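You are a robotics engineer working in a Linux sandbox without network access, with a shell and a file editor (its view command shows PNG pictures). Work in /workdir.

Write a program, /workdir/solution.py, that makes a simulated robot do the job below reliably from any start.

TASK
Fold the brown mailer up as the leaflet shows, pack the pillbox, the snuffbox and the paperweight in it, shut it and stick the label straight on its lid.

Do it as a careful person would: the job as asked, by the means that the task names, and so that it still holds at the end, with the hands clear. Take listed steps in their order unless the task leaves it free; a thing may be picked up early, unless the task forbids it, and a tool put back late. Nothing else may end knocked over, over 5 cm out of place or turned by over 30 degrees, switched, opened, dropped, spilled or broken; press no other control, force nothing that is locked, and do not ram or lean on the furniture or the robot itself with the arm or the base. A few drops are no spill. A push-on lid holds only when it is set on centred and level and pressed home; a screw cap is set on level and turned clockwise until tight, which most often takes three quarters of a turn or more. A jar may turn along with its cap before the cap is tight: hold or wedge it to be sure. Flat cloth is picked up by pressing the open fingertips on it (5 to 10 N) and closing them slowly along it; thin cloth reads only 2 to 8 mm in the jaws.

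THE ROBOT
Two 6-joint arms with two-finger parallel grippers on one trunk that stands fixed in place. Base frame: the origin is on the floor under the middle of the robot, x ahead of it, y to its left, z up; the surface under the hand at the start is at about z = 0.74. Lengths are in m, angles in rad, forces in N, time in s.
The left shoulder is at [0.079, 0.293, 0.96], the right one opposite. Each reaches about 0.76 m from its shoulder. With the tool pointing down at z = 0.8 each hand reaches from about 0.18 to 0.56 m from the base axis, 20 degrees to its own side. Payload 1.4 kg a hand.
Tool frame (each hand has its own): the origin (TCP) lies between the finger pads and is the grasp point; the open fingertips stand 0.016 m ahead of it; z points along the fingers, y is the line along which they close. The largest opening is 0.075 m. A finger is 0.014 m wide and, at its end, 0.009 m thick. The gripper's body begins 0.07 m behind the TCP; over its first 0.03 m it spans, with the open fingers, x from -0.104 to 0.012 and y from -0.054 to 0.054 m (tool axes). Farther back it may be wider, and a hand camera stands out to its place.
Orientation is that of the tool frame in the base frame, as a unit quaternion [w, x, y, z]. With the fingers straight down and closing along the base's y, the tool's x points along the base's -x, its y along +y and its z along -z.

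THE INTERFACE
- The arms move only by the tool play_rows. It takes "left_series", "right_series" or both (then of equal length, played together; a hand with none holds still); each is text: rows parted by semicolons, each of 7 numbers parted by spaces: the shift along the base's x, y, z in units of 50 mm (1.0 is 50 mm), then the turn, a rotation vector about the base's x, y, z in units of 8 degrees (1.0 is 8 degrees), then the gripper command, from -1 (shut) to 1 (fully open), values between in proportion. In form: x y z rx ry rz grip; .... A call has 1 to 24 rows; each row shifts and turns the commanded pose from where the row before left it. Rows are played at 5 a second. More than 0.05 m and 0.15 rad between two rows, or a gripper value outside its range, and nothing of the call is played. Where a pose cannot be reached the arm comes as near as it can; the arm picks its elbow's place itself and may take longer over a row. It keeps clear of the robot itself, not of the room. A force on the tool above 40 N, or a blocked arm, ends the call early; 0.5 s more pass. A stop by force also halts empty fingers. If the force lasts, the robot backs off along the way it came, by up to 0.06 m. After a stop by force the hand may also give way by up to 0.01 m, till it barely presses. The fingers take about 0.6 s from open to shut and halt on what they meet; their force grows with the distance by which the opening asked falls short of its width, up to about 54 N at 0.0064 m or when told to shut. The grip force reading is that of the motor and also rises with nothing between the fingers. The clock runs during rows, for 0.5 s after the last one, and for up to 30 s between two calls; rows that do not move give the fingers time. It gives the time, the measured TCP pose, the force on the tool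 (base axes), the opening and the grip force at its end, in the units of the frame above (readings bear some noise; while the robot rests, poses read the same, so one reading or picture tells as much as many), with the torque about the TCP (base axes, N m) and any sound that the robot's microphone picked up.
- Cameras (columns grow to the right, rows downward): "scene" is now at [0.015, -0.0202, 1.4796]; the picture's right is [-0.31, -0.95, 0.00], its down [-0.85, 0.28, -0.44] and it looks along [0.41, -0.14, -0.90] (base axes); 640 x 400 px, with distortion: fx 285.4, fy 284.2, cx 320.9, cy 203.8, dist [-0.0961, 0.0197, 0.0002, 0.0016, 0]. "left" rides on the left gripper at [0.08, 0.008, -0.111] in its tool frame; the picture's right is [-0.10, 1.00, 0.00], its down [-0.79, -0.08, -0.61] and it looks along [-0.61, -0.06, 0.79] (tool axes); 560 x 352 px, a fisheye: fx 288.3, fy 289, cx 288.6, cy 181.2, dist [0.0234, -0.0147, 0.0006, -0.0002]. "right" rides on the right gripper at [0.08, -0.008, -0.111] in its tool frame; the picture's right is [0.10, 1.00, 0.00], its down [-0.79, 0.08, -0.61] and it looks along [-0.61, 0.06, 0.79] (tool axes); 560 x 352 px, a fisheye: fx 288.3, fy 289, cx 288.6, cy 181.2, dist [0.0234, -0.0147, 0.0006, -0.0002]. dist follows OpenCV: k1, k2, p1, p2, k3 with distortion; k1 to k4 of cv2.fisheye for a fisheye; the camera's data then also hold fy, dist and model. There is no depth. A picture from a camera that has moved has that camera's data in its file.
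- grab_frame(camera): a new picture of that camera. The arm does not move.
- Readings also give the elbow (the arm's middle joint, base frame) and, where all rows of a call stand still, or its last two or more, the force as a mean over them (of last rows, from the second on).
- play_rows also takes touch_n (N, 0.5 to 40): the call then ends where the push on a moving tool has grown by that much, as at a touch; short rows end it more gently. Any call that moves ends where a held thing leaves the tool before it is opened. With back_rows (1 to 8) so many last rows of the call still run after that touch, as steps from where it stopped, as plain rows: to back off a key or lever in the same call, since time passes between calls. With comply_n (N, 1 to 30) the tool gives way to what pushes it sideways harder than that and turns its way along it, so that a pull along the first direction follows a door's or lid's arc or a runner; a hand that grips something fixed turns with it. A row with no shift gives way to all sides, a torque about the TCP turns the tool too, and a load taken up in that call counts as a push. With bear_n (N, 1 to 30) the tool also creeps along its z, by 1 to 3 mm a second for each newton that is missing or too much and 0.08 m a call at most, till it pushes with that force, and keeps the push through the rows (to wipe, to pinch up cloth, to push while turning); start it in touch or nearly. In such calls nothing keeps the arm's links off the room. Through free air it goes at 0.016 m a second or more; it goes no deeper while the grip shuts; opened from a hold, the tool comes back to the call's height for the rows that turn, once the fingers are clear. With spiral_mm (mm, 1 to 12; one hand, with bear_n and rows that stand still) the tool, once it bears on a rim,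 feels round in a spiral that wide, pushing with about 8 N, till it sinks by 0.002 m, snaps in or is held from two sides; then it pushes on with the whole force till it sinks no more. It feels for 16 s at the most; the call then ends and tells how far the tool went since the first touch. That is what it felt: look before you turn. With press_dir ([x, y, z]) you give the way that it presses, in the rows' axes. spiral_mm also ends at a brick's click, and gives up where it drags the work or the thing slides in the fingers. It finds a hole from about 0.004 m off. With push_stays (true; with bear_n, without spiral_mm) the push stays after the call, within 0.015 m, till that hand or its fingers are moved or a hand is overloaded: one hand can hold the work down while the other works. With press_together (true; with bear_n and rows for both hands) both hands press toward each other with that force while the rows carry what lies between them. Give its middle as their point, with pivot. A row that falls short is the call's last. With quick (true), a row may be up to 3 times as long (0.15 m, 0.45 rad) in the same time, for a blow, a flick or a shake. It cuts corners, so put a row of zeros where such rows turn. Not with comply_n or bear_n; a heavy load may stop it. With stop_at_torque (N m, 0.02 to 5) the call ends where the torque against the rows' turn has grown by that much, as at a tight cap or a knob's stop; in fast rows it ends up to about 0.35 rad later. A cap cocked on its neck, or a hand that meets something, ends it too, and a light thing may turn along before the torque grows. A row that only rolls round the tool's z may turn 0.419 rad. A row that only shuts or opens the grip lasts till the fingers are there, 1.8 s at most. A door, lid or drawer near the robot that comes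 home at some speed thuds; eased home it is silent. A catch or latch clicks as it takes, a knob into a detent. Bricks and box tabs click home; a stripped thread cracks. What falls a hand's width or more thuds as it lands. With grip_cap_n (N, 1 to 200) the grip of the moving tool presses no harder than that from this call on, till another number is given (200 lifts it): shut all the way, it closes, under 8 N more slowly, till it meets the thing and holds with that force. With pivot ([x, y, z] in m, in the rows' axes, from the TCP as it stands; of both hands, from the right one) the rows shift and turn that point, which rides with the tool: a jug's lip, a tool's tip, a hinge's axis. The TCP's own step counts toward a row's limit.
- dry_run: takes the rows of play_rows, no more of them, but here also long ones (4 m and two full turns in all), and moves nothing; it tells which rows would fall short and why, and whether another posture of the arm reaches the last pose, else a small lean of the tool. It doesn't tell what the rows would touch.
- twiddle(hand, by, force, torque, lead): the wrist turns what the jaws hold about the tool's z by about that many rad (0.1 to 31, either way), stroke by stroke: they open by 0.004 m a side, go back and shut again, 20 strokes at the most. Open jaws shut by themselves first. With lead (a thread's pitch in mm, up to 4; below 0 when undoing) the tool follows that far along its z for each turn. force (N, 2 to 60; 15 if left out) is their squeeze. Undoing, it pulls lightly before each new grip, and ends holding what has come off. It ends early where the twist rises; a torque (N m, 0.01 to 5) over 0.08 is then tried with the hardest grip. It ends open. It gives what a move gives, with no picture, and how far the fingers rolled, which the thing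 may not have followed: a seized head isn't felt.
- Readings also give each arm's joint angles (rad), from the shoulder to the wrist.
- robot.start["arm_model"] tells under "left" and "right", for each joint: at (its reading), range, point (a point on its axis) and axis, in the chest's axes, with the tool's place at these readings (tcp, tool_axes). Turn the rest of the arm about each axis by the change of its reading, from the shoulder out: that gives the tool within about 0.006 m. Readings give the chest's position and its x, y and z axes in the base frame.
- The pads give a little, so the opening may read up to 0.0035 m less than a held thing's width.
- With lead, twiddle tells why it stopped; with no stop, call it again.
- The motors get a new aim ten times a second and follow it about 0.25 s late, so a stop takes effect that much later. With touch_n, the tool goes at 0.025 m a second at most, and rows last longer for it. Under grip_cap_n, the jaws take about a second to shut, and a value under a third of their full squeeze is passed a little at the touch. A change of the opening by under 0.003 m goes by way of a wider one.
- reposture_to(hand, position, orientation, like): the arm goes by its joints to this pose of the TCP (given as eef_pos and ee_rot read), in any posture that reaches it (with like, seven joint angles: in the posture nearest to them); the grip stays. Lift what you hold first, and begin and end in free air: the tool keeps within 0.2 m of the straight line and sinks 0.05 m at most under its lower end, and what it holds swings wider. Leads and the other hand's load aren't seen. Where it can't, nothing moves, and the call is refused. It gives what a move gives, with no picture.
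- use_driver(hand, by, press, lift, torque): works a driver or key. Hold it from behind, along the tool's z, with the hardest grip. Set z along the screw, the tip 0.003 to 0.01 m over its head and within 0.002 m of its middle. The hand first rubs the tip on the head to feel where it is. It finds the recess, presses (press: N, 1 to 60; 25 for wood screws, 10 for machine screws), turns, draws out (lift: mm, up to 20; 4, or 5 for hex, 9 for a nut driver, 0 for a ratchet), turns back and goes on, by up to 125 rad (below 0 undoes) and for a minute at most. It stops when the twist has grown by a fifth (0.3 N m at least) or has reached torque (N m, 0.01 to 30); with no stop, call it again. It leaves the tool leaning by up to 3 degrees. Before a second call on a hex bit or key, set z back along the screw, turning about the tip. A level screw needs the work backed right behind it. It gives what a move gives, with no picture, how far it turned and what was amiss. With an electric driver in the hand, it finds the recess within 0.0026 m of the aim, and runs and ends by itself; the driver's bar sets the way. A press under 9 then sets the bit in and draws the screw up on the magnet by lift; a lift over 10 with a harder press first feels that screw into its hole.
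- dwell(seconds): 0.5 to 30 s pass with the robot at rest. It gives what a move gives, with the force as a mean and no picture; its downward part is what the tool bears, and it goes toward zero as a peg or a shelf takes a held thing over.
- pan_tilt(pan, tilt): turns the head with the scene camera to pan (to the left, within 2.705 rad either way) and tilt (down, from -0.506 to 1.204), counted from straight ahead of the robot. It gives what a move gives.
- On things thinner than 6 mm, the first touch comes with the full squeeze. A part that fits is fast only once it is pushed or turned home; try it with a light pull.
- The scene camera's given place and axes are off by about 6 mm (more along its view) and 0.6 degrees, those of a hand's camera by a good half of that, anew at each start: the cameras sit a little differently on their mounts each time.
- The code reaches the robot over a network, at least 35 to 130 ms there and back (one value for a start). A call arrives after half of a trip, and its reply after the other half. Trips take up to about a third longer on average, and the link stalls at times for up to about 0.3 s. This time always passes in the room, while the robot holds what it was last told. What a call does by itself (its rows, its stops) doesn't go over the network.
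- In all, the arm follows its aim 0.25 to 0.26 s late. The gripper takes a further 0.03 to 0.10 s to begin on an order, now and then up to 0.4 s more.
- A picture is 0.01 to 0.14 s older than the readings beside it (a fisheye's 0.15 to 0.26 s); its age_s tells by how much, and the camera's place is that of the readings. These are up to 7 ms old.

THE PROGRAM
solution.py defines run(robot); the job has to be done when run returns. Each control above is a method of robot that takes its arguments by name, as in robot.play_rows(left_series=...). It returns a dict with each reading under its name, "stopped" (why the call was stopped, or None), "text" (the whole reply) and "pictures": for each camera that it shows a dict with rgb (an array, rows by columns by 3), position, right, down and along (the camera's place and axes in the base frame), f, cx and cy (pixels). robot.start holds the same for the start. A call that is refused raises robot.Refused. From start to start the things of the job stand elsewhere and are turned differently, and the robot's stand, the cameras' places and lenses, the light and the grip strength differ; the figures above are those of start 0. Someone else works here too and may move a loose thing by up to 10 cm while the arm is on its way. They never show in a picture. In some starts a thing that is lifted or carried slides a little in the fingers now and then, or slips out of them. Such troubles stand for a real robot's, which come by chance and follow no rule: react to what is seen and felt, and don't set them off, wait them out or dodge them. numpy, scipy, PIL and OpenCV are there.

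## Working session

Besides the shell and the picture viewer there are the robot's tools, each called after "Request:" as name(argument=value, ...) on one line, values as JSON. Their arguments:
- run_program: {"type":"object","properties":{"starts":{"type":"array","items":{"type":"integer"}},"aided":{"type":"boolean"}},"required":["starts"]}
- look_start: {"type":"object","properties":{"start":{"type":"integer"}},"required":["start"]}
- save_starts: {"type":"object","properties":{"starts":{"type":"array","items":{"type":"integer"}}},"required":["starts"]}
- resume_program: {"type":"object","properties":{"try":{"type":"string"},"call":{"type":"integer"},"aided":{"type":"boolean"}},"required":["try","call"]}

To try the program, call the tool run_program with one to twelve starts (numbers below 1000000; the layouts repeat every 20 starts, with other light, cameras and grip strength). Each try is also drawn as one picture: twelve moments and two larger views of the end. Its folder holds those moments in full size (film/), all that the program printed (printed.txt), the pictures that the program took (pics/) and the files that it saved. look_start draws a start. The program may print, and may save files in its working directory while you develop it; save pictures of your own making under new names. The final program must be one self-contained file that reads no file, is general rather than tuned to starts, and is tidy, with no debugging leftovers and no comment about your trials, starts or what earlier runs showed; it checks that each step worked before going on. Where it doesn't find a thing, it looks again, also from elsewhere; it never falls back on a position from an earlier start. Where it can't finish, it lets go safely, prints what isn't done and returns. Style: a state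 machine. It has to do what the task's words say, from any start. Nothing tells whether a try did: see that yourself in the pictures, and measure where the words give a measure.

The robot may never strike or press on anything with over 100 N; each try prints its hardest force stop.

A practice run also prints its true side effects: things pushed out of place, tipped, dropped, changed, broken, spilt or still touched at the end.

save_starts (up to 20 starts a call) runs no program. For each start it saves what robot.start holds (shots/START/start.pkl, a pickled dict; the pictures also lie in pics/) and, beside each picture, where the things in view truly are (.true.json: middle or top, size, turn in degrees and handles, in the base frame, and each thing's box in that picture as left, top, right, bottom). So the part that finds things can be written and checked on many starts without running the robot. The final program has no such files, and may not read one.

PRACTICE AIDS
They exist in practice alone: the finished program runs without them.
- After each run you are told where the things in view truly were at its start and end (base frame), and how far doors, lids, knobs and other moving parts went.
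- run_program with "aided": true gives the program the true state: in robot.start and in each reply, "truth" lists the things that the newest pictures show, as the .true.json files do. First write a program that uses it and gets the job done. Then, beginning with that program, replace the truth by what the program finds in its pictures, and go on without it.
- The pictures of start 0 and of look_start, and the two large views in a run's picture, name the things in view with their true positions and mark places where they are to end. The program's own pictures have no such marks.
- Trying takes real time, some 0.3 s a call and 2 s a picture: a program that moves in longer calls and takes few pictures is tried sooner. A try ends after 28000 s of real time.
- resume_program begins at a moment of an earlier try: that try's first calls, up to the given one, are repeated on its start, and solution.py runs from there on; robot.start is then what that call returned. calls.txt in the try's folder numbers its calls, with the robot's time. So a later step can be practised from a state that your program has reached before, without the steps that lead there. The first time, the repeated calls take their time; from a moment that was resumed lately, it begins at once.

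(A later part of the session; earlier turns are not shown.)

```bash
cd /workdir; cat src/g_sides.py src/h_lid.py src/i_things.py src/j_label.py
```

```text
# ------------------------------------------------------ ears and side walls

EAR_WAY = {'front': {-20: (42, 9, 8, 0.07, 0.5, -75, -20, 15, 0),
                     20: (41, 9, 9, 0.07, 0.7, -75, -20, 17, 0),
                     45: (39, 9, 10, 0.07, 0.6, -75, -18, 20, 0),
                     90: (37, 6, 12, 0.08, 0.3, -75, -5, 22, 0),
                     125: (35, 8, 14, 0.08, 0.2, -80, 4, 26, 0),
                     160: (35, 9, 14, 0.09, 0.2, -80, 6, 27, 0)},
           'back': {-20: (42, 22, 13, 0.06, 0.5, -40, -28, 37, 0),
                    0: (40, 18, 13, 0.06, 0.5, -40, -28, 35, 0),
                    45: (37, 8, 13, 0.06, 0.4, -42, -35, 34, 0),
                    90: (35, 7, 14, 0.07, 0.2, -55, -38, 25, 0),
                    125: (35, 8, 15, 0.08, 0.2, -68, -36, 10, 0),
                    150: (35, 8, 15, 0.08, 0.2, -70, -36, 5, 0)}}


def fold_ears(rig, box, hand, state):
    """Sweep one side's two ears far into the box, so that they spring back to square."""
    side = Side(box, hand)
    hold_down(rig, Side(box, OTHER[hand]), (-3, 180, 3), tilted(108, 10), 18, 50)
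    for wall in ('back', 'front'):
        scene(box,(hand+' back ear',hand+' front ear'),**state)
        press_over(rig, side, ear_flap(wall, state[wall]), EAR_WAY[wall], state.get(f'{hand} {wall} ear', 0), 142, 5); st(rig,box,'ear')
        state[f'{hand} {wall} ear']=90; scene(box,**state)
        rig.move(hand, [side.pose((-40, 190, 130), (-30, -10, 25))], 0.15)
    rig.play({OTHER[hand]: let_up(rig, OTHER[hand], 0.09 * EZ)})


SIDE_U, ROLL_REACH = 3, 28
SIDE_FLAP = Flap((SIDE_U, OUTER_V, CARD / 2), EY, TIP_V + 2 - OUTER_V)
CREASE = [(3, 0, 5.3, -3), (8, 0.3, 5.3, -8), (14, 1, 5.3, -14), (21, 2.5, 5.3, -20), (29, 3.3, 5.3, -22), (34, 3.5, 5.3, -20)]
RAISE = [(7, 0.5, 3.5, 8), (12, 1, 4, 9), (18, 2, 4, 11), (25, 3, 3.5, 13), (33, 4, 2.8, 16), (42, 5, 2, 19), (52, 6, 1.2, 22),
         (64, 7, 0.6, 24), (76, 8, 0.4, 26), (88, 9, 0.4, 26), (100, 10, 0.4, 26)]
ROLL = [(22, 32, 29, 30, None, 0, 0), (45, 34, 31, 32, None, 0.5, 0), (65, 38, 33, 34, None, 1.5, 0), (82, 42, 34, 36, 12, 1.8, 0.6),
        (92, 52, 35, 36, 24, 2.5, 2), (92, 76, 35, 30, 8, 2.5, 5), (92, 95, 36, 22, 0, 2.5, 6), (92, 120, 37, 12, -1, 2.5, 5.5),
        (92, 145, 37, 4, -1, 2, 3), (92, 160, 37, 1, -1, 2, 2)]


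def hold_floor(rig, box, hand):
    return hold_down(rig, Side(box, hand), (-1, 39, 3), (96, -15, 29), 16, 0, 90)


def leave_floor(rig, side):
    legs = [Leg(None, push=NO_PUSH), side.pose((-1, 55, 35), (96, -15, 32)), side.pose((-10, 95, 100), (96, -15, 36)), side.pose((-20, 190, 150), (70, -10, 25))]
    rig.move(side.hand, legs, 0.15)


def crease_side(rig, side):
    """Lift a flat side strip by its cut edge, so that it keeps a kink and its edge stays off the table."""
    att, down = (0, -23, 0), -1.2 * EZ
    foot = SIDE_FLAP.point(0) * (1, 1, 0) + side.reach(att, -EY) * EY + (side.reach(att, -EZ) - 0.3) * EZ
    rig.play({side.hand: rig.swing(side.hand, side.pose(foot + (0, 15, 60), att), 0)})
    legs = [side.leg(foot + (0, 7, 10), att), side.leg(foot + 3 * EY, att, down), side.leg(foot - 2 * EY, att, down - 3 * EY)]
    stroke(rig, side.hand, legs + [side.leg(foot - EY, att, down + (rub, -4.5, 0)) for rub in (3, -3, 0)], 0.04)
    offset = side.local(rig.tip(side.hand).p) - SIDE_FLAP.point(0); print('  start',offset)
    legs = [side.leg(SIDE_FLAP.point(angle, SIDE_FLAP.radius - short) + offset, (0, -23, lean),
                     SIDE_FLAP.push(angle, 1.6 * min(1, angle / 20), bite)) for angle, short, bite, lean in CREASE]
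    stroke(rig, side.hand, legs); st(rig,side.box,'creased')
    rig.robot.dwell(seconds=1.5)
    stroke(rig, side.hand, [legs[3]._replace(push=NO_PUSH), side.pose(SIDE_FLAP.point(12) + 16 * EY, att)], 0.08); st(rig,side.box,'rest')


def raise_side(rig, side):
    """Carry a side strip's kinked edge up on a fingertip till the wall nearly stands, and let it spring back."""
    att = (0, -20, 8)
    foot = SIDE_FLAP.point(0) + (side.reach(att, -EY) - 3) * EY + 5 * EZ
    rig.play({side.hand: rig.swing(side.hand, side.pose(foot + (0, 22, 35), att), 0)})
    stroke(rig, side.hand, [side.leg(foot + (0, 12, 3), att), side.leg(foot, att, -3.5 * EY)], 0.06)
    offset = side.local(rig.tip(side.hand).p) - SIDE_FLAP.point(RAISE[0][0]); print('  start',offset)
    legs = [side.leg(SIDE_FLAP.point(angle, SIDE_FLAP.radius - short) + offset * (1, 1, 1 - angle / 130), (0, -20 - max(0, angle - 46) / 5, lean),
                     SIDE_FLAP.push(angle, 1.6 * min(1, (angle - 5) / 14), bite)) for angle, short, bite, lean in RAISE]
    stroke(rig, side.hand, legs); st(rig,side.box,'top')
    rig.robot.dwell(seconds=2)
    stroke(rig, side.hand, [leg._replace(push=NO_PUSH) for leg in legs[-2:-7:-1]] + [legs[-6].pose.shifted(side.vector((0, 8, -5)) * MM)], 0.1); st(rig,side.box,'rest')


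def strip_point(outer, bend, reach, behind=0.0):
    """A point by a side wall's inner panel, `reach` from its hinge, with the wall folded by these angles."""
    strip = Flap((SIDE_U, OUTER_V, CARD / 2), EY, TOP_V - OUTER_V)
    hinge = strip.point(outer) + (INNER_V - TOP_V) * strip.radial(outer + min(0.8 * bend, 92))
    return hinge + reach * strip.radial(outer + bend) - behind * strip.radial(outer + bend + 90)


def roll_leg(side, outer, bend, back, lean, clear, inward, down):
    """The inner fingertip on the inner panel's back, the other one `clear` of the upright wall, or shut."""
    axes = side.box.R @ about(EX, -side.sign * lean) @ attitude(0, back, 180)
    point = strip_point(outer, bend, ROLL_REACH, 4.8)
    gap = 0 if clear is None else max(0, (OUTER_V + CARD / 2 + clear - point[1]) / cosd(lean) - 3.3)
    shift = axes[:, 1] * side.sign * (gap / 2 + 3.3) + 3 * axes[:, 2]
    return Leg(Pose(side.pose(point, (0, 0, 0)).p + shift * MM, axes), gap * MM, side.wrench((0.4 * down, -inward, -down)))


def roll_side(rig, side):
    """Roll a raised side strip over the ears and squeeze its tab along the floor into the slot."""
    legs = [roll_leg(side, *key) for key in ROLL]
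    stroke(rig, side.hand, legs[:8]); st(rig,side.box,'over')
    rig.robot.dwell(seconds=4)
    stroke(rig, side.hand, legs[8:]); st(rig,side.box,'down')


def lock_side(rig, side):
    """Squeeze a rolled wall, and rock the hand so that the inner finger drives the tab down. Tells whether it clicked."""
    def leg(lean, down=0.0, twist=0.0, gap=0, z=26):
        leg = side.leg((SIDE_U, EAR_V + 0.5, z), (0, -35, lean), (0.2 * down, 0, -down), gap)
        return leg._replace(push=leg.push + np.r_[0, 0, 0, side.box.R @ EX * side.sign * twist])

    clicks, other = rig.clicks, Side(side.box, OTHER[side.hand])
    rig.move(side.hand, [leg(0)])
    rig.grip(side.hand, 0); st(rig,side.box,'hard')
    if rig.row[other.hand].push.any():
        leave_floor(rig, other)
    for lean, twist in ((-3, 1.0), (-7, 1.6), (-12, 1.6), (-17, 1.6)):
        if rig.clicks == clicks:
            rig.move(side.hand, [leg(lean, 10, twist)]); st(rig,side.box,'rock')
    locked = rig.clicks > clicks
    gap = 22 if locked else 70
    rig.grip(side.hand, 0.016); st(rig,side.box,'open')
    rig.move(side.hand, [leg(0, gap=gap, z=30)])
    rig.move(side.hand, [side.leg((SIDE_U - 25, EAR_V, 100), (0, -33, 0))], 0.1); st(rig,side.box,'out')
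    return locked


def nudge_walls(rig, side, back):
    """Push the front wall and pull the back wall upright, where the friction in their creases keeps them."""
    att = (0, -20, 15)
    front = np.array([-WALL_U - CARD / 2 - side.reach(att, EX), 60, 46])
    rows = rig.swing(side.hand, side.pose(front + (-25, 10, 45), att), 0)
    rows += rig.line(side.hand, [side.leg(front - 20 * EX, att)], after=rows[-1])
    rig.play({side.hand: rows})
    stroke(rig, side.hand, [side.leg(front + 2 * EX, att, 3 * EX)], 0.03); st(rig,side.box,'front')
    stroke(rig, side.hand, [side.leg(front - 12 * EX, att)], 0.02)
    hook, wing = (-10, -15, 42), Flap((WALL_U, 116, CARD / 2), EX, 108)
    behind, out = wing.point(back, behind=22), 42 * EY
    legs = [side.pose(front + (-25, 30, 45), att), side.pose((0, 165, 125), hook), side.pose(behind + out, hook), side.pose(behind, hook)]
    rig.move(side.hand, legs, 0.15); st(rig,side.box,'behind')
    stroke(rig, side.hand, [side.leg(wing.point(98, behind=7), hook, -0.7 * EX)], 0.05); st(rig,side.box,'back')
    stroke(rig, side.hand, [side.leg(wing.point(84, behind=12), hook)], 0.025)
    rig.move(side.hand, [side.pose(wing.point(84, behind=12) + out, hook), side.pose((3, 220, 90), (0, -20, 20))], 0.15); st(rig,side.box,'nudged')


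# ------------------------------------------------------------------ the lid

LID_HEIGHT, LID_LENGTH = LID_U - WALL_U + CARD / 2, TUCK_U - LID_U
LID_MOMENT = 0.29
SHUT = [(0, 34, -20, 35, 38, 0, 0), (2, 55, -9, 35, 30, 0, 2), (6, 75, 4, 35, 20, 0, 5), (12, 95, 18, 35, 7, 0, 7), (20, 108, 25, 33, 0, 0, 8),
        (35, 114, 26, 31, 0, 0.5, 7), (50, 117, 26, 29, 0, 1, 6), (62, 117, 26, 27, 0, 1.5, 6), (70, 115, 26, 26, 0, 1.5, 6),
        (75, 58, 26, 24, 0, -1, 5), (83, 18, 25, 22, 0, -1, 6), (90, -10, 24, 20, 0, 0, 10)]


def drag_box(rig, box, goal):
    """Pinch the folded box by its front wall and slide it to the goal."""
    point, att, step = np.array([-WALL_U - 2, 10, 30]), (90, 0, 30), box.step_to(goal)
    first, last, above = Side(box, 'right'), Side(goal, 'right'), np.array([0, 28, 50])
    rows = rig.swing('right', first.pose(point + 2 * above, att), 0.04)
    rig.play({'right': rows + rig.line('right', [first.pose(point, att)], after=rows[-1])})
    rig.grip('right', 0)
    way = [Side(box.nudged(step * share), 'right').pose(point, att) for share in np.linspace(0, 1, 5)[1:]]
    rig.move('right', way, 0.06, 20)
    rig.move('right', [last.leg(point, att, gap=20), last.leg(point + 1.5 * above, att)])


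def block_box(rig, side):
    """Stand a fingertip against the front end of a side wall, so that the box cannot turn that way."""
    att = (0, -20, 35)
    point = np.array([-36, OUTER_V + CARD / 2 + side.reach(att, -EY) - 1, 28])
    rows = rig.swing(side.hand, side.pose(point + (0, 50, 60), att), 0)
    rig.play({side.hand: rows + rig.line(side.hand, [side.pose(point + 12 * EY, att), side.pose(point, att)], after=rows[-1])})


def unblock_box(rig, side):
    rig.play({side.hand: let_up(rig, side.hand, side.vector((0, 60, 50)) * MM)})


def fold_wing(rig, side, back):
    """Pinch a wing of the upright lid and turn it far in, so that it springs back to square."""
    wall = Flap((WALL_U, WING_V, CARD / 2), EX, 108)
    wing, lean = Flap(wall.point(back), EY, 27, -EX), 48

    def leg(angle, gap=0, drawn=0):
        pose = side.pose(wing.point(angle), tilted(90 - angle, lean)) * Pose((0, 0, -drawn * MM))
        return Leg(pose, gap * MM, np.r_[0, 0, 0, 0.15 * side.sign * EZ * (angle > 100)])

    start = leg(0, 36, 50)
    rows = rig.swing(side.hand, leg(0, 36, 90).pose, start.gap)
    rig.play({side.hand: rows + rig.line(side.hand, [start, leg(0, 36)], after=rows[-1])})
    rig.move(side.hand, [leg(0)]); rig.grip(side.hand, 0); st(rig,side.box,'pinched')
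    rig.move(side.hand, [leg(angle) for angle in np.linspace(0, 146, 12)[1:]], spin=40); st(rig,side.box,'turned')
    rig.robot.dwell(seconds=5)
    rig.move(side.hand, [leg(angle) for angle in np.linspace(146, 88, 5)[1:]], spin=40); st(rig,side.box,'back')
    rig.move(side.hand, [leg(86, 24), leg(86, 24, 50)])


def fold_tuck(rig, side, back):
    """Pinch the tuck down to its hinge and bend it forwards."""
    hinge = Flap((WALL_U, 35, CARD / 2), EX, TUCK_U - WALL_U).point(back)
    tuck, first = Flap(hinge, EZ, 8, -EX), back - 90

    def leg(angle, gap, radius=8, give=0.0):
        push = np.array([2.5, 0, -6]) * (gap == 0) * np.clip(angle / 15, 0, 1) * give
        return side.leg(tuck.point(angle, radius), (90, 0, 22 - angle / 4.2, -angle), push, gap)

    start = leg(first + 8, 44, 66)
    rows = rig.swing(side.hand, start.pose.shifted(side.vector((-20, 40, 10)) * MM), start.gap)
    rig.play({side.hand: rows + rig.line(side.hand, [start, leg(first + 8, 44)], after=rows[-1])})
    rig.move(side.hand, [leg(first + 4, 0)], 0.02); rig.grip(side.hand, 0); st(rig,side.box,'pinched')
    rig.move(side.hand, [leg(angle, 0, give=1) for angle in (20, 40, 60, 80)], spin=30); st(rig,side.box,'bent')
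    rig.robot.dwell(seconds=4)
    rig.move(side.hand, [leg(60, 0, give=0.4), leg(45, 0)], spin=30)
    rig.grip(side.hand, 0.03)
    rig.move(side.hand, [leg(45, 30, 70)]); st(rig,side.box,'off')


def tuck_flap(lid, w):
    """The tuck, with the lid at this angle from the upright."""
    flap = Flap((WALL_U + 1, w, LID_HEIGHT), EZ, LID_LENGTH, -EX)
    return Flap(flap.point(lid), flap.radial(lid), 50, flap.radial(lid + 90))


def straddle(side, lid, tuck, back, ahead, clear, ahead_push, down):
    """One fingertip on the lid, `back` from its front edge and `clear` of it, and the other on the tuck, `ahead` of that edge."""
    flap = tuck_flap(lid, 5)
    rear, front = flap.point(0, -back, CARD / 2 + clear), flap.point(tuck, ahead, CARD / 2)
    u, _, z = rear - front
    return side.leg((rear + front) / 2, (90, 0, 42, np.degrees(np.arctan2(-z, u))), (ahead_push, 0, -down), np.hypot(u, z))


def back_box(rig, side):
    """Stand a fingertip behind the back wall, so that the box cannot slide away."""
    att = (89, 19, 52)
    point = np.array([WALL_U + 2 + side.reach(att, -EX), 72, 38])
    rows = rig.swing(side.hand, side.pose(point + (0, 90, 30), (85, 0, 45)), 0)
    rig.play({side.hand: rows + rig.line(side.hand, [side.pose(point + (9, 40, 5), (87, 10, 50)), side.pose(point + 8 * EX, att), side.pose(point, att)], after=rows[-1])})


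def unback_box(rig, side):
    here = side.local(rig.aimed(side.hand).p)
    rig.move(side.hand, [side.leg(here + (7, 40, 5), (87, 10, 50)), side.leg(here + (0, 90, 30), (85, 0, 45))], 0.12)


def shut_lid(rig, side):
    """Straddle the lid's front edge with the jaws, steer the tuck in behind the front wall and press the lid home."""
    first = straddle(side, *SHUT[0])
    rows = rig.swing(side.hand, first.pose.shifted(side.vector((0, 25, 25)) * MM), first.gap)
    rig.play({side.hand: rows + rig.line(side.hand, [first], after=rows[-1])})
    for key in SHUT[1:]:
        scene(side.box,('tuck','lid'),**{**STATE,'lid':key[0],'tuck':min(key[1],110 if key[0]>72 else 200)})
        leg=straddle(side, *key); rig.move(side.hand, [leg], 0.05); st(rig,side.box,(key[:2],side.local(leg.pose.p).round(),round(leg.gap/MM)))
    rig.robot.dwell(seconds=5); st(rig,side.box,'held')
    rig.play({side.hand: let_up(rig, side.hand, 0.06 * EZ)}); st(rig,side.box,'let up')


# ---------------------------------------------------------- things to pack

Thing = namedtuple('Thing', 'width length height place')
THINGS = {'pillbox': Thing(40, 40, 22, (8, -45, 35)),
          'paperweight': Thing(38, 38, 23, (8, 45, 35)),
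          'snuffbox': Thing(34, 50, 22, (-12, 0, 29))}
GRASP_HEIGHT = 11 * MM


def grasp_pose(spot, yaw, lean):
    """The tip pose that has a thing standing on this spot between the left hand's pads."""
    return Pose(spot + GRASP_HEIGHT * EZ, attitude(yaw, lean, yaw + 180)) * Pose((0, 0, 6 * MM))


def pick(rig, name, grasp):
    """Grasp a thing and lift it a little. Tells whether it is in the hand."""
    width = THINGS[name].width * MM
    rig.move('left', [Leg(grasp.shifted(0.035 * EZ), width + 0.026), grasp], 0.07)
    rig.grip('left', 0)
    lifted = rig.move('left', [grasp.shifted(0.025 * EZ)], 0.06, carrying=True)
    print('  picked', name, rig.opening('left'), rig.reply['left_wrist_force'])
    return lifted and abs(rig.opening('left') - width) < 0.006


def put_down(rig, name, way):
    """Carry the thing along the way, let it go at the end and draw the hand up. Tells whether it got there."""
    if not rig.move('left', way[:-1], 0.12, carrying=True):
        return False
    print('  above', (rig.tip('left').p - rig.aimed('left').p) / MM)
    rig.move('left', way[-1:], 0.05, carrying=True)
    print('  down', (rig.tip('left').p - rig.aimed('left').p) / MM, rig.opening('left'))
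    rig.grip('left', (THINGS[name].width + 6) * MM)
    rig.move('left', way[-2:-1])
    return True


def pack(rig, name, box, yaw):
    u, v, lean = THINGS[name].place
    goal = grasp_pose(box.apply(np.array([u, v, CARD]) * MM), box.yaw, lean)
    beside = grasp_pose(box.apply((-0.03, 0.17, 0.07)), box.yaw, lean)
    rig.play({'left': rig.swing('left', beside, 0)}) if 0 else None
    return put_down(rig, name, [rig.aimed('left').shifted(0.04 * EZ), beside, goal.shifted(box.R @ (-0.004, 0, 0.068)), goal])


# ---------------------------------------------------------------- the label

LABEL_LENGTH, LABEL_WIDTH, LABEL_Z, LABEL_DEPTH = 75, 50, TABLE_Z + 75 * MM, 8
LABEL_PLACE = (2, -26, LID_HEIGHT + CARD / 2)

Hold = namedtuple('Hold', 'hand roll slant')


def label_pose(place, hold, along, up, pitch):
    """The tip pose for a hand that has the near end of a label between its jaws; `along` counts from that end."""
    axes = about(EY, -pitch) @ attitude(hold.roll, hold.slant, 90)
    return place * Pose(np.array([along - LABEL_LENGTH / 2, 0, up]) * MM, axes)


def take_label(rig, label, hold, pitch):
    """Pinch the label's free end and peel it off the feeder."""
    bend = (90 - pitch) / 35

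    def leg(along, up, gap=0):
        return Leg(label_pose(label, hold, along, up, pitch), gap * MM)

    start = leg(-12, 5 * bend, 30)
    rows = rig.swing(hold.hand, leg(-10, 60).pose, start.gap)
    rig.play({hold.hand: rows + rig.line(hold.hand, [start], after=rows[-1])})
    rig.move(hold.hand, [leg(LABEL_DEPTH + 4 * bend, 3.7 * bend, 30)], 0.04); lst(rig,label,'open')
    rig.move(hold.hand, [leg(LABEL_DEPTH + 4 * bend, 3.7 * bend, 20), leg(LABEL_DEPTH + bend, 4.7 * bend)], 0.008)
    rig.grip(hold.hand, 0); lst(rig,label,'pinched')
    rig.move(hold.hand, [leg(14, 25)], 0.04); lst(rig,label,'up1')
    rig.move(hold.hand, [leg(25, 55)], 0.04); lst(rig,label,'up2')
    rig.move(hold.hand, [leg(25, 100)], 0.06); lst(rig,label,'up3')


LAY = [(24.5, 50), (24.5, 41), (18, 30), (14, 20), (12.3, 13), (11.5, 8.5)]


def dab(side, along, gap, force=8):
    """Legs that press the fingertips on the label's place, `along` from its near end."""
    point, att = np.add(LABEL_PLACE, (along - LABEL_LENGTH / 2, 0, 1)) * (1, side.sign, 1), tilted(0, 0)
    return [side.leg(point + 9 * EZ, att, gap=gap), side.leg(point, att, -force * EZ), side.leg(point + 9 * EZ, att)]


def lay_label(rig, box, hold, pitch):
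    """Set the label's far end on the lid, lay the rest down, pin it with the other hand and draw the jaws off it."""
    place, other = box * Pose(np.array(LABEL_PLACE) * MM), Side(box, OTHER[hold.hand])

    def leg(along, up, gap=0):
        return Leg(label_pose(place, hold, along, up, pitch), gap * MM)

    for key in LAY:
        rig.move(hold.hand, [leg(*key)], 0.03); lst(rig,place,'lay%d'%key[1])
    att = (85, 8, 34)
    def spot(along): return np.add(LABEL_PLACE, (along - LABEL_LENGTH / 2, 0, 1)) * (1, other.sign, 1)
    hold_down(rig, other, spot(66), att, 8, 0, 50); lst(rig,place,'pin1')
    rig.move(other.hand, [other.leg(spot(64) + 9 * EZ, att), other.leg(spot(47) + 10 * EZ, att), other.leg(spot(47), att, -10 * EZ)], 0.05); lst(rig,place,'pin2')
    rig.move(hold.hand, [leg(12.5, 11.5, 8)], 0.01); rig.grip(hold.hand, 0.008); lst(rig,place,'opened')
    rig.move(hold.hand, [leg(4, 11.5, 8)], 0.02); lst(rig,place,'back1')
    rig.move(hold.hand, [leg(-12, 11.5, 8)], 0.02); lst(rig,place,'back2')
    rig.move(hold.hand, [leg(-30, 14, 8), leg(-35, 50, 8)], 0.04); lst(rig,place,'back3')
    rig.play({other.hand: let_up(rig, other.hand, 0.04 * EZ)})
```

```bash
cd /workdir; cat dev/harness.py dev/fake.py dev/dry.py dev/geo.py dev/off.py dev/e0.py dev/e2.py dev/opt.py dev/build.py
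```

```text
# ---- DEV HARNESS
import pickle, os, time, traceback
np.set_printoptions(linewidth=200, suppress=True, precision=1)
class Spy:
    def __init__(s, robot, n=0): s.r=robot; s.start=robot.start; s.Refused=robot.Refused; s.n=n; s.truth={}
    def __getattr__(s, name):
        def call(**k):
            s.n+=1
            r=getattr(s.r,name)(**k)
            if r.get('truth') and name!='dry_run': s.truth={t['name'].replace('brown mailer ',''):t for t in r['truth']}
            if name=='play_rows':
                ex=[l for l in r['text'].split('\n') if not l.startswith(('left_','right_','clock','chest','head','left joints','right joints','stops so far'))]
                if ex or r['stopped']: print('   [call %d]'%s.n,r['stopped'],ex)
            return r
        return call
def checkpoint(rig, name, **kw):
    robot=rig.robot; rig.robot=None
    rig.reply={k:v for k,v in rig.reply.items() if k!='pictures'}
    pickle.dump(dict(rig=rig.__dict__|{'row':{h:tuple(r) for h,r in rig.row.items()},'arms':{h:a.__dict__|{'sightings':[]} for h,a in rig.arms.items()}},n=robot.n,kw=kw),open(name+'.pkl','wb'))
    rig.robot=robot; print('CHECKPOINT',name,'call',robot.n)
def restore(robot, path):
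    d=pickle.load(open(path,'rb')); rig=Rig.__new__(Rig); rig.__dict__.update(d['rig'])
    for h in HANDS:
        a=Arm.__new__(Arm); a.__dict__.update(rig.arms[h]); rig.arms[h]=a
    if hasattr(rig,'aim'):
        rig.row={h:(rig.aim[h],rig.gap[h],NO_PUSH) for h in HANDS}; rig.command=rig.__dict__.pop('aim'); rig.heading={h:np.zeros(6) for h in HANDS}
    rig.row={h:Row(r[0],r[1],np.r_[r[2],0,0,0][:6]) for h,r in rig.row.items()}
    rig.clicks=0; rig.robot=Spy(robot,d['n'])
    if robot.start and robot.start.get('clock',0)>0:
        old,rig.reply=rig.reply,robot.start
        if robot.start.get('truth'): rig.robot.truth={t['name'].replace('brown mailer ',''):t for t in robot.start['truth']}
        for h in HANDS:
            off=np.linalg.norm(np.subtract(old[h+'_eef_pos'],rig.reply[h+'_eef_pos']))
            if off>0.003: print('REPLAY OFF',h,off); rig.settle(h)
    return rig,d['kw']
def _mkpose(p,R): return Pose(p,R)
import sys, types
_m=types.ModuleType('devmod'); _m._mkpose=_mkpose; _mkpose.__module__='devmod'; sys.modules['devmod']=_m
Pose.__reduce__=lambda s:(_mkpose,(s.p,s.R))
SHORT={'right':'R','left':'L','outer':'o','inner':'i','wall':'','top':'t','front':'F','back':'B','ear':'e','lid':'lid','wing':'w','tuck':'tuck','flap':''}
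def angles(rig):
    T=rig.robot.truth
    s=' '.join('%s=%d'%(''.join(SHORT.get(w,w) for w in n.split()),t['now']) for n,t in sorted(T.items()) if 'now' in t and abs(t['now'])>=1)
    m=T.get('brown mailer')
    return s+(' | box %s %d t%d'%((np.array(m['centre'])*1000).astype(int),m['yaw']+90,m['tilt']) if m else '')
def truebox(rig):
    T=rig.robot.truth
    if 'brown mailer' not in T:
        n=[n for n in ('outer wall','wall top','inner wall') if 'left '+n in T and 'right '+n in T][0]
        a,b=np.array(T['left '+n]['centre']),np.array(T['right '+n]['centre']); return Pose.level(*(a+b)[:2]/2,np.degrees(np.arctan2(b[0]-a[0],a[1]-b[1])))
    m=rig.robot.truth['brown mailer']; return Pose.level(m['centre'][0],m['centre'][1],m['yaw']+90)
def report(rig,box,tag,hands=HANDS):
    print(tag,*['%s %s F%s'%(h[0],box.local(rig.tip(h).p)*1000,np.array(rig.reply[h+'_wrist_force'])@box.R) for h in hands],'|',angles(rig))
def BP(box,u,v,z,yaw=0,lean=0,towards=0):
    return box*Pose(np.array([u,v,z])*MM,attitude(yaw,lean,towards))
def rep(rig,box,tag,hands=HANDS,look=False):
    if look: rig.look('scene')
    print(tag,*['%s %s d%s F%s'%(h[0],box.local(rig.tip(h).p)*1000,(rig.aimed(h).p-rig.tip(h).p)@box.R*1000,np.array(rig.reply[h+'_wrist_force'])@box.R) for h in hands],'|',angles(rig))
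LOG=[]
def klog(rig):
    for h in HANDS:
        q=rig.joints(h); tip,pts,ax=rig.arms[h].chain(q); tcp=(tip*TIP.inverse()).p
        tau=np.cross(ax,tcp-pts)@np.array(rig.reply[h+'_wrist_force'])+ax@np.array(rig.reply[h+'_torque'])
        LOG.append((h,rig.command[h]-q,tau,rig.heading[h].copy(),q))
    pickle.dump(LOG,open('klog.pkl','wb'))
def FP(box,u,v,z,yaw,lean,towards,y):
    "pose that puts the point (0,y,0) of the tip frame at u,v,z"
    return BP(box,u,v,z,yaw,lean,towards)*Pose((0,-y*MM,0))
def lag(rig,h):
    a=rig.arms[h]; s=a.read_pose(rig.joints(h)).step_to(a.read_pose(rig.command[h])); return 'lag %d mm %d deg'%(np.linalg.norm(s[:3])*1000,np.degrees(np.linalg.norm(s[3:])))
def st(rig,box,tag):
    print(tag,*['%s %s'%(h[0],Side(box,h).local(rig.tip(h).p).round()) for h in HANDS],'|',angles(rig))
def park(rig):
    rig.play({h:rig.swing(h,PARK[h]) for h in HANDS}); rig.look('scene')
def scene(box,touch=(),**a):
    if 'SCENE' in globals():
        a={k.replace('_',' '):v for k,v in a.items()}; TOUCH[0]=touch
        SCENE[0]=Scene(box,a)
def side_look(rig,box,hand='right'):
    if 'SCENE' in globals(): return
    S=Side(box,hand); rig.play({hand:rig.swing(hand,S.pose((10,250,150),(-90,0,0)))}); rig.look(hand); st(rig,box,'side'); rig.play({hand:rig.swing(hand,PARK[hand])})
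def stepwise(box,on=True):
    "make stroke() play leg by leg, printing"
    G=globals(); G.setdefault('_stroke',G['stroke'])
    def s(rig,hand,legs,*a,**k):
        for leg in legs:
            ok=_stroke(rig,hand,[leg],*a,**k); S=Side(box,hand)
            print('   aim',S.local(rig.aimed(hand).p).round(),'is',S.local(rig.tip(hand).p).round(),angles(rig))
        return ok
    G['stroke']=s if on else _stroke
HIDE=[()]
_angles=angles
def angles(rig): return ' '.join(w for w in _angles(rig).split() if w.split('=')[0] not in HIDE[0])
def snap(rig,cam,name):
    if 'SCENE' in globals(): return
    v=rig.look(cam)
    pickle.dump(dict(rgb=v.rgb,focal=v.focal,centre=v.centre,dist=v.dist,fisheye=v.fisheye,pose=(v.pose.p,v.pose.R),name=v.name,truth=rig.robot.truth,
        hands={h:(rig.tip(h).p,rig.tip(h).R,rig.opening(h),rig.joints(h)) for h in HANDS}),open('snap_%s.pkl'%name,'wb')); return v
def unsnap(path):
    d=pickle.load(open(path,'rb')); v=View(dict(rgb=d['rgb'],f=d['focal'][0],fy=d['focal'][1],cx=d['centre'][0]+.5,cy=d['centre'][1]+.5,dist=d['dist'],model='fisheye' if d['fisheye'] else ''),Pose(*d['pose']),d['name'])
    v.truth=d['truth']; v.hands=d['hands']; return v
exec(open('/workdir/dev/geo.py').read())
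class Fake:
    "offline robot: follows commands exactly"
    Refused=Exception
    def __init__(s): s.start=S0; s.rig=None; s.verbose=False
    def play_rows(s,**k):
        if s.verbose:
            for a,b in k.items(): print(a); print(np.array([[float(x) for x in r.split()] for r in b.split(';')])*[50,50,50,8,8,8,1])
        r=dict(s.rig.reply); r['stopped']=None; r['text']=''
        for h in HANDS:
            q=s.rig.row[h].joints; T=s.rig.arms[h].read_pose(q)*TIP.inverse(); x,y,z,w=Rotation.from_matrix(T.R).as_quat()
            r[h+'_eef_pos']=T.p; r[h+'_ee_rot']=[w,x,y,z]; r[h+'_joint angles']=np.insert(q,2,0); r[h+'_finger_gap']=s.rig.row[h].gap
        return r
    def dwell(s,**k): return s.rig.reply
def fake(path):
    f=Fake(); rig,kw=restore(f,path); f.rig=rig; return rig,kw,f
def blockm(hand,q,gap):
    pose=ARMS[hand].read_pose(q); L=links(hand,q)
    return min(min((block_d(T.apply(p.pts)).min()*1000-20,n) for n,T,p in hand_pieces(pose,gap)),((block_d(L[7:,:3])-L[7:,3]).min()*1000-20,'link'))
SCENE=[None]; TOUCH=[()]
def watch(rig,every=2):
    "print worst margins of each play"
    orig=rig.play
    def play(rows,**k):
        n=max(len(r) for r in rows.values()); R={h:(rows[h]+[rows[h][-1]]*n)[:n] if h in rows else [rig.row[h]]*n for h in HANDS}
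        W={}
        def note(k,v,i):
            if k not in W or v[0]<W[k][0]: W[k]=(v[0],'%s@%d/%d'%(v[1],i,n))
        for i in sorted(set(list(range(0,n,every))+[n-1])):
            C={}
            for h in HANDS:
                r=R[h][i]; tip,P,A=rig.arms[h].chain(r.joints); d=np.c_[np.cross(A,tip.p-P),A]@r.push/JOINT_STIFFNESS; C[h]=r.joints+d/max(1,np.abs(d).max()/MOST_LEAD)
            for h in rows:
                r=R[h][i]; lim=rig.arms[h].limits; m=np.minimum(C[h]-lim[:,0],lim[:,1]-C[h])
                note(h[0]+'.lim',(np.degrees(m.min()),'j%d'%(m.argmin()+1)),i); note(h[0]+'.block',blockm(h,C[h],r.gap),i)
                o=OTHER[h]; sc=SCENE[0](i/max(n-1,1)) if callable(SCENE[0]) else SCENE[0] or Scene(Pose.level(2,0,0),{})
                c,_=clear(h,rig.arms[h].true_pose(r.joints),r.gap,sc,TOUCH[0],r.joints)
                note(h[0]+'.table',c['table'],i)
                if SCENE[0]: note(h[0]+'.card',c['card'],i)
            c,_=clear('left',ARMS['left'].read_pose(C['left']),R['left'][i].gap,Scene(Pose.level(2,0,0),{}),(),C['left'],('right',ARMS['right'].read_pose(C['right']),R['right'][i].gap,C['right']))
            note('other',c['other'],i)
            l,r=R['left'][i],R['right'][i]; c,_=clear('left',rig.arms['left'].true_pose(l.joints),l.gap,Scene(Pose.level(2,0,0),{}),(),l.joints,('right',rig.arms['right'].true_pose(r.joints),r.gap,r.joints)); note('real',(c['other'][0]+15,c['other'][1]),i)
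        import inspect; print('%-16s'%'<'.join(f.function[:9] for f in inspect.stack()[1:3]),fmt({k:v for k,v in W.items() if v[0]<(12 if 'lim' in k or 'card' in k else 25)}))
        return orig(rows,**k)
    rig.play=play
Spy.__getattr__=lambda s,name:getattr(s.r,name)
EMPTY=Scene(Pose.level(2,0,0),{})
def cmdq(h,leg,q=None):
    q=ARMS[h].solve(leg.pose,ARMS[h].home if q is None else q,true=False)[0]; tip,P,A=ARMS[h].chain(q)
    return q,q+np.c_[np.cross(A,tip.p-P),A]@(NO_PUSH if leg.push is None else leg.push)/JOINT_STIFFNESS
def pair(l,r):
    "real and commanded clearance of two legs (left, right)"
    (ql,cl),(qr,cr)=cmdq('left',l),cmdq('right',r); gl,gr=l.gap or 0,r.gap or 0
    f=lambda a,b:clear('left',ARMS['left'].read_pose(a),gl,EMPTY,(),a,('right',ARMS['right'].read_pose(b),gr,b))[0]['other'][0]+15
    return f(ql,qr),f(cl,cr)
def solo(h,leg,sc,touch=()):
    q,c=cmdq(h,leg); o,_=clear(h,leg.pose,leg.gap or 0,sc,touch,q); o['block']=blockm(h,c,leg.gap or 0); return o
# run a probe offline, printing margins: python3 dev/dry.py dev/e2.py
import sys
exec(open('/workdir/dev/fake.py').read())
_restore=restore
def restore(robot,path):
    f=Fake(); rig,kw=_restore(f,path); f.rig=rig; watch(rig); rig.look=lambda c:None; globals()['truebox']=lambda r:kw['box']; return rig,kw
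def checkpoint(*a,**k): pass
exec(open(sys.argv[1]).read()); run(None)
# offline geometry: hands, arms, box, clearances, drawing
exec(open('/workdir/dev/off.py').read())
from scipy.spatial import ConvexHull
S0=start(16); ARMS={h:Arm(h,S0) for h in HANDS}
def boxpts(x,y,z): return np.array([(a,b,c) for a in x for b in y for c in z],float)
def cyl(cx,r,z0,z1): return np.array([(cx+r*np.cos(a),r*np.sin(a),z) for a in np.arange(8)*np.pi/4 for z in (z0,z1)])
class Piece:
    def __init__(s,pts,step=9):
        s.v=np.array(pts)*MM; h=ConvexHull(s.v); s.eq=np.unique(h.equations.round(6),axis=0); s.tri=h.simplices; s.n=h.equations[:,:3]
        P=[]
        for t in s.tri:
            for a,b in ((0,1),(1,2),(2,0)):
                A,B=s.v[t[a]],s.v[t[b]]; k=int(np.linalg.norm(B-A)/(step*MM))+1
                P+=list(A+(B-A)*np.linspace(0,1,k+1)[:,None])
        P=np.array(P); _,i=np.unique((P/(step*MM*0.8)).round(),axis=0,return_index=True); s.pts=np.vstack([P[i],s.v])
    def sdf(s,P): return (P@s.eq[:,:3].T+s.eq[:,3]).max(axis=1)
_f1=np.vstack([boxpts((-6,6),(0,7),(0,)),boxpts((-22,7),(0,8),(-21,))]); _f2=np.vstack([boxpts((-22,7),(0,8),(-21,)),boxpts((-72,11),(0,28),(-80,-86))])
FING={s:[Piece(f*(1,s,1),6 if f is _f1 else 9) for f in (_f1,_f2)] for s in (1,-1)}
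BODY={'body':Piece(boxpts((-104,12),(-54,54),(-86,-116)),12),'motor':Piece(cyl(-44,33,-116,-170),14),'cam':Piece(boxpts((62,98),(-22,22),(-108,-146)),12),'stalk':Piece(boxpts((-15,65),(-8,8),(-130,-146)),14)}
def hand_pieces(pose,gap):
    out=[(n,pose,p) for n,p in BODY.items()]
    for s in (1,-1):
        for k,p in enumerate(FING[s]): out.append((('tip','finger')[k],pose*Pose((0,s*gap/2,0)),p))
    return out
def links(hand,q):
    _,P,A=ARMS[hand].chain(q); out=[]
    for a,b,r in ((1,2,.042),(2,3,.038),(3,4,.038),(4,5,.035)):
        for t in np.linspace(0,1,7 if a<3 else 3): out.append(np.r_[P[a]+(P[b]-P[a])*t,r])
    d=A[4]*np.sign(A[4]@(P[4]-P[5]))
    out+=[np.r_[P[4]+d*t,0.036] for t in (0.025,0.05)]
    return np.array(out)
def _grid(o):
    c=(o[:,:2]*1000).astype(np.float32); lo,hi=c.min(0),c.max(0)
    G=[(u,v) for u in np.arange(lo[0]+3,hi[0],7) for v in np.arange(lo[1]+3,hi[1],7) if cv2.pointPolygonTest(c,(float(u),float(v)),False)>0]
    for a,b in zip(c,np.roll(c,1,0)): G+=list(a+(b-a)*np.linspace(0,1,int(np.linalg.norm(b-a)/4)+1,endpoint=False)[:,None])
    return np.c_[G,[1.4]*len(G)]*MM
GRID={n:_grid(p.outline) for n,p in PANELS.items()}
class Scene:
    def __init__(s,box,angles):
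        s.box,s.angles=box,angles; s.poses=panel_poses(box,angles)
        s.pts=np.vstack([s.poses[n].apply(g) for n,g in GRID.items()]); s.own=np.concatenate([[n]*len(g) for n,g in GRID.items()])
        s.up=s.pts[:,2]>TABLE_Z+0.004
def block_d(P): return np.maximum(P[:,0]-0.15,P[:,2]-0.84)
def clear(hand,pose,gap,scene,touch=(),q=None,other=None):
    "dict of clearances in mm; touch = panels the tips may touch"
    out={}
    q,miss=ARMS[hand].solve(pose,ARMS[hand].home if q is None else q,true=False)
    lim=ARMS[hand].limits; out['reach']=(-miss*1000-5 if miss>1e-3 else np.degrees(np.minimum(q-lim[:,0],lim[:,1]-q).min()),'j%d'%(np.minimum(q-lim[:,0],lim[:,1]-q).argmin()+1))
    pcs=hand_pieces(pose,gap); L=links(hand,q)
    P,own=scene.pts[scene.up],scene.own[scene.up]; free=~np.isin(own,list(touch)); best=(99,'')
    for n,T,p in pcs:
        sel=free if n=='tip' else slice(None)
        if len(P[sel]):
            d=p.sdf(T.local(P[sel]))*1000-1.4
            if n=='finger': d=d+np.where(free,0,4)
            i=d.argmin(); best=min(best,(d[i],n+'/'+own[sel][i]))
    if len(P):
        d=(np.linalg.norm(P[::3,None]-L[:,:3],axis=2)-L[:,3]).min()*1000; best=min(best,(d,'link'))
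    out['card']=best
    out['table']=min(((T.apply(p.v)[:,2].min()-TABLE_Z)*1000,n) for n,T,p in pcs if n not in('tip','finger'))
    out['block']=min(min((block_d(T.apply(p.pts)).min()*1000-12,n) for n,T,p in pcs),((block_d(L[7:,:3])-L[7:,3]).min()*1000-12,'link'))
    if other is not None:
        oh,opose,ogap,oq=other; opcs=hand_pieces(opose,ogap); OL=links(oh,oq); OP=np.vstack([T.apply(p.pts) for n,T,p in opcs]); MP=np.vstack([T.apply(p.pts) for n,T,p in pcs])
        b=min((p.sdf(T.local(OP)).min()*1000,n) for n,T,p in pcs)
        b=min(b,((np.linalg.norm(L[:,None,:3]-OL[:,:3],axis=2)-L[:,None,3]-OL[:,3]).min()*1000,'links'))
        b=min(b,((np.linalg.norm(OP[::2,None]-L[:,:3],axis=2)-L[:,3]).min()*1000,'link'),((np.linalg.norm(MP[::2,None]-OL[:,:3],axis=2)-OL[:,3]).min()*1000,'olink'))
        out['other']=(b[0]-15,b[1])
    return out,q
def fmt(c): return ' '.join('%s %d(%s)'%(k,v[0],v[1]) for k,v in c.items())
def draw(scene,hands,az,el,size=420,scale=850,centre=None):
    d=np.array([cosd(el)*cosd(az),cosd(el)*sind(az),-sind(el)]); r=np.array([sind(az),-cosd(az),0]); dn=np.cross(d,r)
    c=scene.box.apply((0.02,0,0.08)) if centre is None else centre
    im=np.full((size,size,3),235,np.uint8); zb=np.full((size,size),1e9)
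    def tri(V,col):
        X=np.c_[(V-c)@r*scale+size/2,(V-c)@dn*scale+size/2]; Z=(V-c)@d
        m=np.zeros((size,size),np.uint8); cv2.fillPoly(m,[np.round(X).astype(np.int32)],1); yy,xx=np.nonzero(m)
        if not len(xx): return
        k=np.linalg.lstsq(np.c_[X,np.ones(len(X))],Z,rcond=None)[0]; z=np.clip(k[0]*xx+k[1]*yy+k[2],Z.min(),Z.max()); ok=z<zb[yy,xx]
        zb[yy[ok],xx[ok]]=z[ok]; im[yy[ok],xx[ok]]=col
    tri(np.array([(0.17,-.5,.739),(0.7,-.5,.739),(0.7,.5,.739),(0.17,.5,.739)]),(150,190,180))
    for i,(n,p) in enumerate(PANELS.items()):
        T=scene.poses[n]; tri(T.apply(p.outline),np.array([225,180,110])*(0.6+0.3*abs(T.R[:,2]@unit((0.3,0.5,0.8)))+0.04*(i%3)))
    for h,pose,gap,q in hands:
        col=np.array((90,90,220) if h=='left' else (220,80,80))
        for n,T,p in hand_pieces(pose,gap):
            for t,nn in zip(p.tri,p.n):
                if (T.R@nn)@d<0: tri(T.apply(p.v[t]),col*(0.45+0.55*abs((T.R@nn)@unit((0.3,0.5,0.8)))))
        P=ARMS[h].chain(q)[1]; X=np.c_[(P-c)@r*scale+size/2,(P-c)@dn*scale+size/2]; cv2.polylines(im,[X.astype(np.int32)],False,col.tolist(),2)
    return im
def sheet(frames,name='/workdir/v/geo.png',views=((0,30),(90,3),(0,89))):
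    cv2.imwrite(name,np.vstack([np.hstack([draw(s,h,*v,size=330,scale=680) for s,h in frames]) for v in views])[...,::-1])
# offline: load src + harness, and a start
import glob,pickle,sys
exec(''.join(open(p).read() for p in sorted(glob.glob('/workdir/src/*.py'))+['/workdir/dev/harness.py']))
def start(n): return pickle.load(open('/workdir/shots/%d/start.pkl'%n,'rb'))
import json
def things(n):
    d=json.load(open('/workdir/shots/%d/pics/000_scene.true.json'%n))
    if not isinstance(d,list): d=[v for v in d.values() if isinstance(v,list) and v and isinstance(v[0],dict)][0]
    return {t['name']:t for t in d}
def run(robot):
    rig=Rig(Spy(robot))
    rig.play({h:rig.swing(h,PARK[h]) for h in HANDS})
    v=rig.look('scene')
    blank=truebox(rig)
    for h in HANDS:
        calibrate_hand(rig,h,blank)
        rig.play({h:rig.swing(h,PARK[h])})
    v=rig.look('scene')
    cam,_=camera_from_blank(v,blank,v.pose,(8,5,3,3),(0.006,0.01))
    rig.scene_error=v.pose.inverse()*cam
    checkpoint(rig,'cal',box=blank)
    print(os.listdir('/workdir'))
DRY='SCENE' in globals()
def lst(rig,L,tag,h='right'):
    if DRY: return
    snap(rig,h,tag); t=rig.robot.truth.get('label')
    print(tag,L.local(rig.tip(h).p)*1000,(rig.tip(h).p-rig.aimed(h).p)@L.R*1000,np.array(rig.reply[h+'_wrist_force']),t and (L.local(t['centre'])*1000,t['yaw']+90-round(L.yaw),t['tilt'],t['foot_top_z']))
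def run(robot):
    rig,kw=restore(robot,'/workdir/runs/082_start16/p16.pkl'); box=kw['box']
    hold=Hold('right',-90,-10)
    lay_label(rig,box,hold,55)
    rig.play({'right':rig.swing('right',PARK['right'])})
    place=box*Pose(np.array(LABEL_PLACE)*MM)
    rig.play({'left':rig.swing('left',looking_at('left',place.p,60,25,-120,0.2),OPENING)}); rig.grip('left',OPENING); lst(rig,place,'laid','left')
    checkpoint(rig,'p17',box=box)
    if not DRY: print(rig.robot.truth['label'])
exec(open('/workdir/dev/fake.py').read())
NEED=dict(reach=8,card=7,table=10,block=8,lag=0,real=16,cmd=10)
def margins(states):
    "states: list of (scene, {hand:(leg,touch)}) -> worst margins beyond NEED"
    W={}
    def note(k,v,i,tag=''):
        m=v-NEED[k.split('.')[-1]]
        if k not in W or m<W[k][0]: W[k]=(m,v,'%s@%d'%(tag,i))
    cache={}
    for i,(sc,hs) in enumerate(states):
        Q={}
        for h,(leg,touch) in hs.items():
            if id(leg) not in cache: cache[id(leg)]=cmdq(h,leg)
            q,c=Q[h]=cache[id(leg)]; g=leg.gap or 0
            o,_=clear(h,leg.pose,g,sc,touch,q); o['block']=blockm(h,c,g)
            lim=ARMS[h].limits; m=np.minimum(c-lim[:,0],lim[:,1]-c); o['reach']=min(o['reach'],(np.degrees(m.min()),'c%d'%(m.argmin()+1)))
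            for k,v in o.items(): note(h[0]+'.'+k,v[0],i,v[1])
            note(h[0]+'.lag',(12.6-np.degrees(np.abs(c-q).max()))*4,i)
        if len(hs)==2:
            gl,gr=hs['left'][0].gap or 0,hs['right'][0].gap or 0
            f=lambda a,b:clear('left',ARMS['left'].read_pose(a),gl,EMPTY,(),a,('right',ARMS['right'].read_pose(b),gr,b))[0]['other']
            for k,n in ((0,'real'),(1,'cmd')):
                o=f(Q['left'][k],Q['right'][k]); note(n,o[0]+15,i,o[1])
    return W
def show(W,below=15): return ' '.join('%s %d(%s)'%(k,v[1],v[2]) for k,v in sorted(W.items(),key=lambda kv:kv[1][0]) if v[0]<below)
def optimise(make,x0,sig,lo=None,hi=None,n=150,cost=lambda x:0,seed=0):
    rng=np.random.default_rng(seed); x0=np.array(x0,float); sig=np.array(sig,float)
    def score(x):
        W=margins(make(x)); m=np.array([v[0] for v in W.values()]); return -4*np.log(np.exp(-np.clip(m,-200,40)/4).sum())-cost(x),W
    best,(bs,bW)=x0,score(x0); s=1.0
    for k in range(n):
        x=best+s*sig*rng.standard_normal(len(sig))*(rng.random(len(sig))<0.6)
        if lo is not None: x=np.clip(x,lo,hi)
        v,W=score(x)
        if v>bs: best,bs,bW=x,v,W; s=min(s*1.3,1.5)
        else: s=max(s*0.96,0.25)
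    print('best %.1f'%bs,best.round(),show(bW)); return best
import sys,glob
parts=sorted(glob.glob('/workdir/src/*.py'))+sys.argv[1:]
open('/workdir/solution.py','w').write(''.join(open(p).read() for p in parts))
compile(open('/workdir/solution.py').read(),'solution.py','exec')
```

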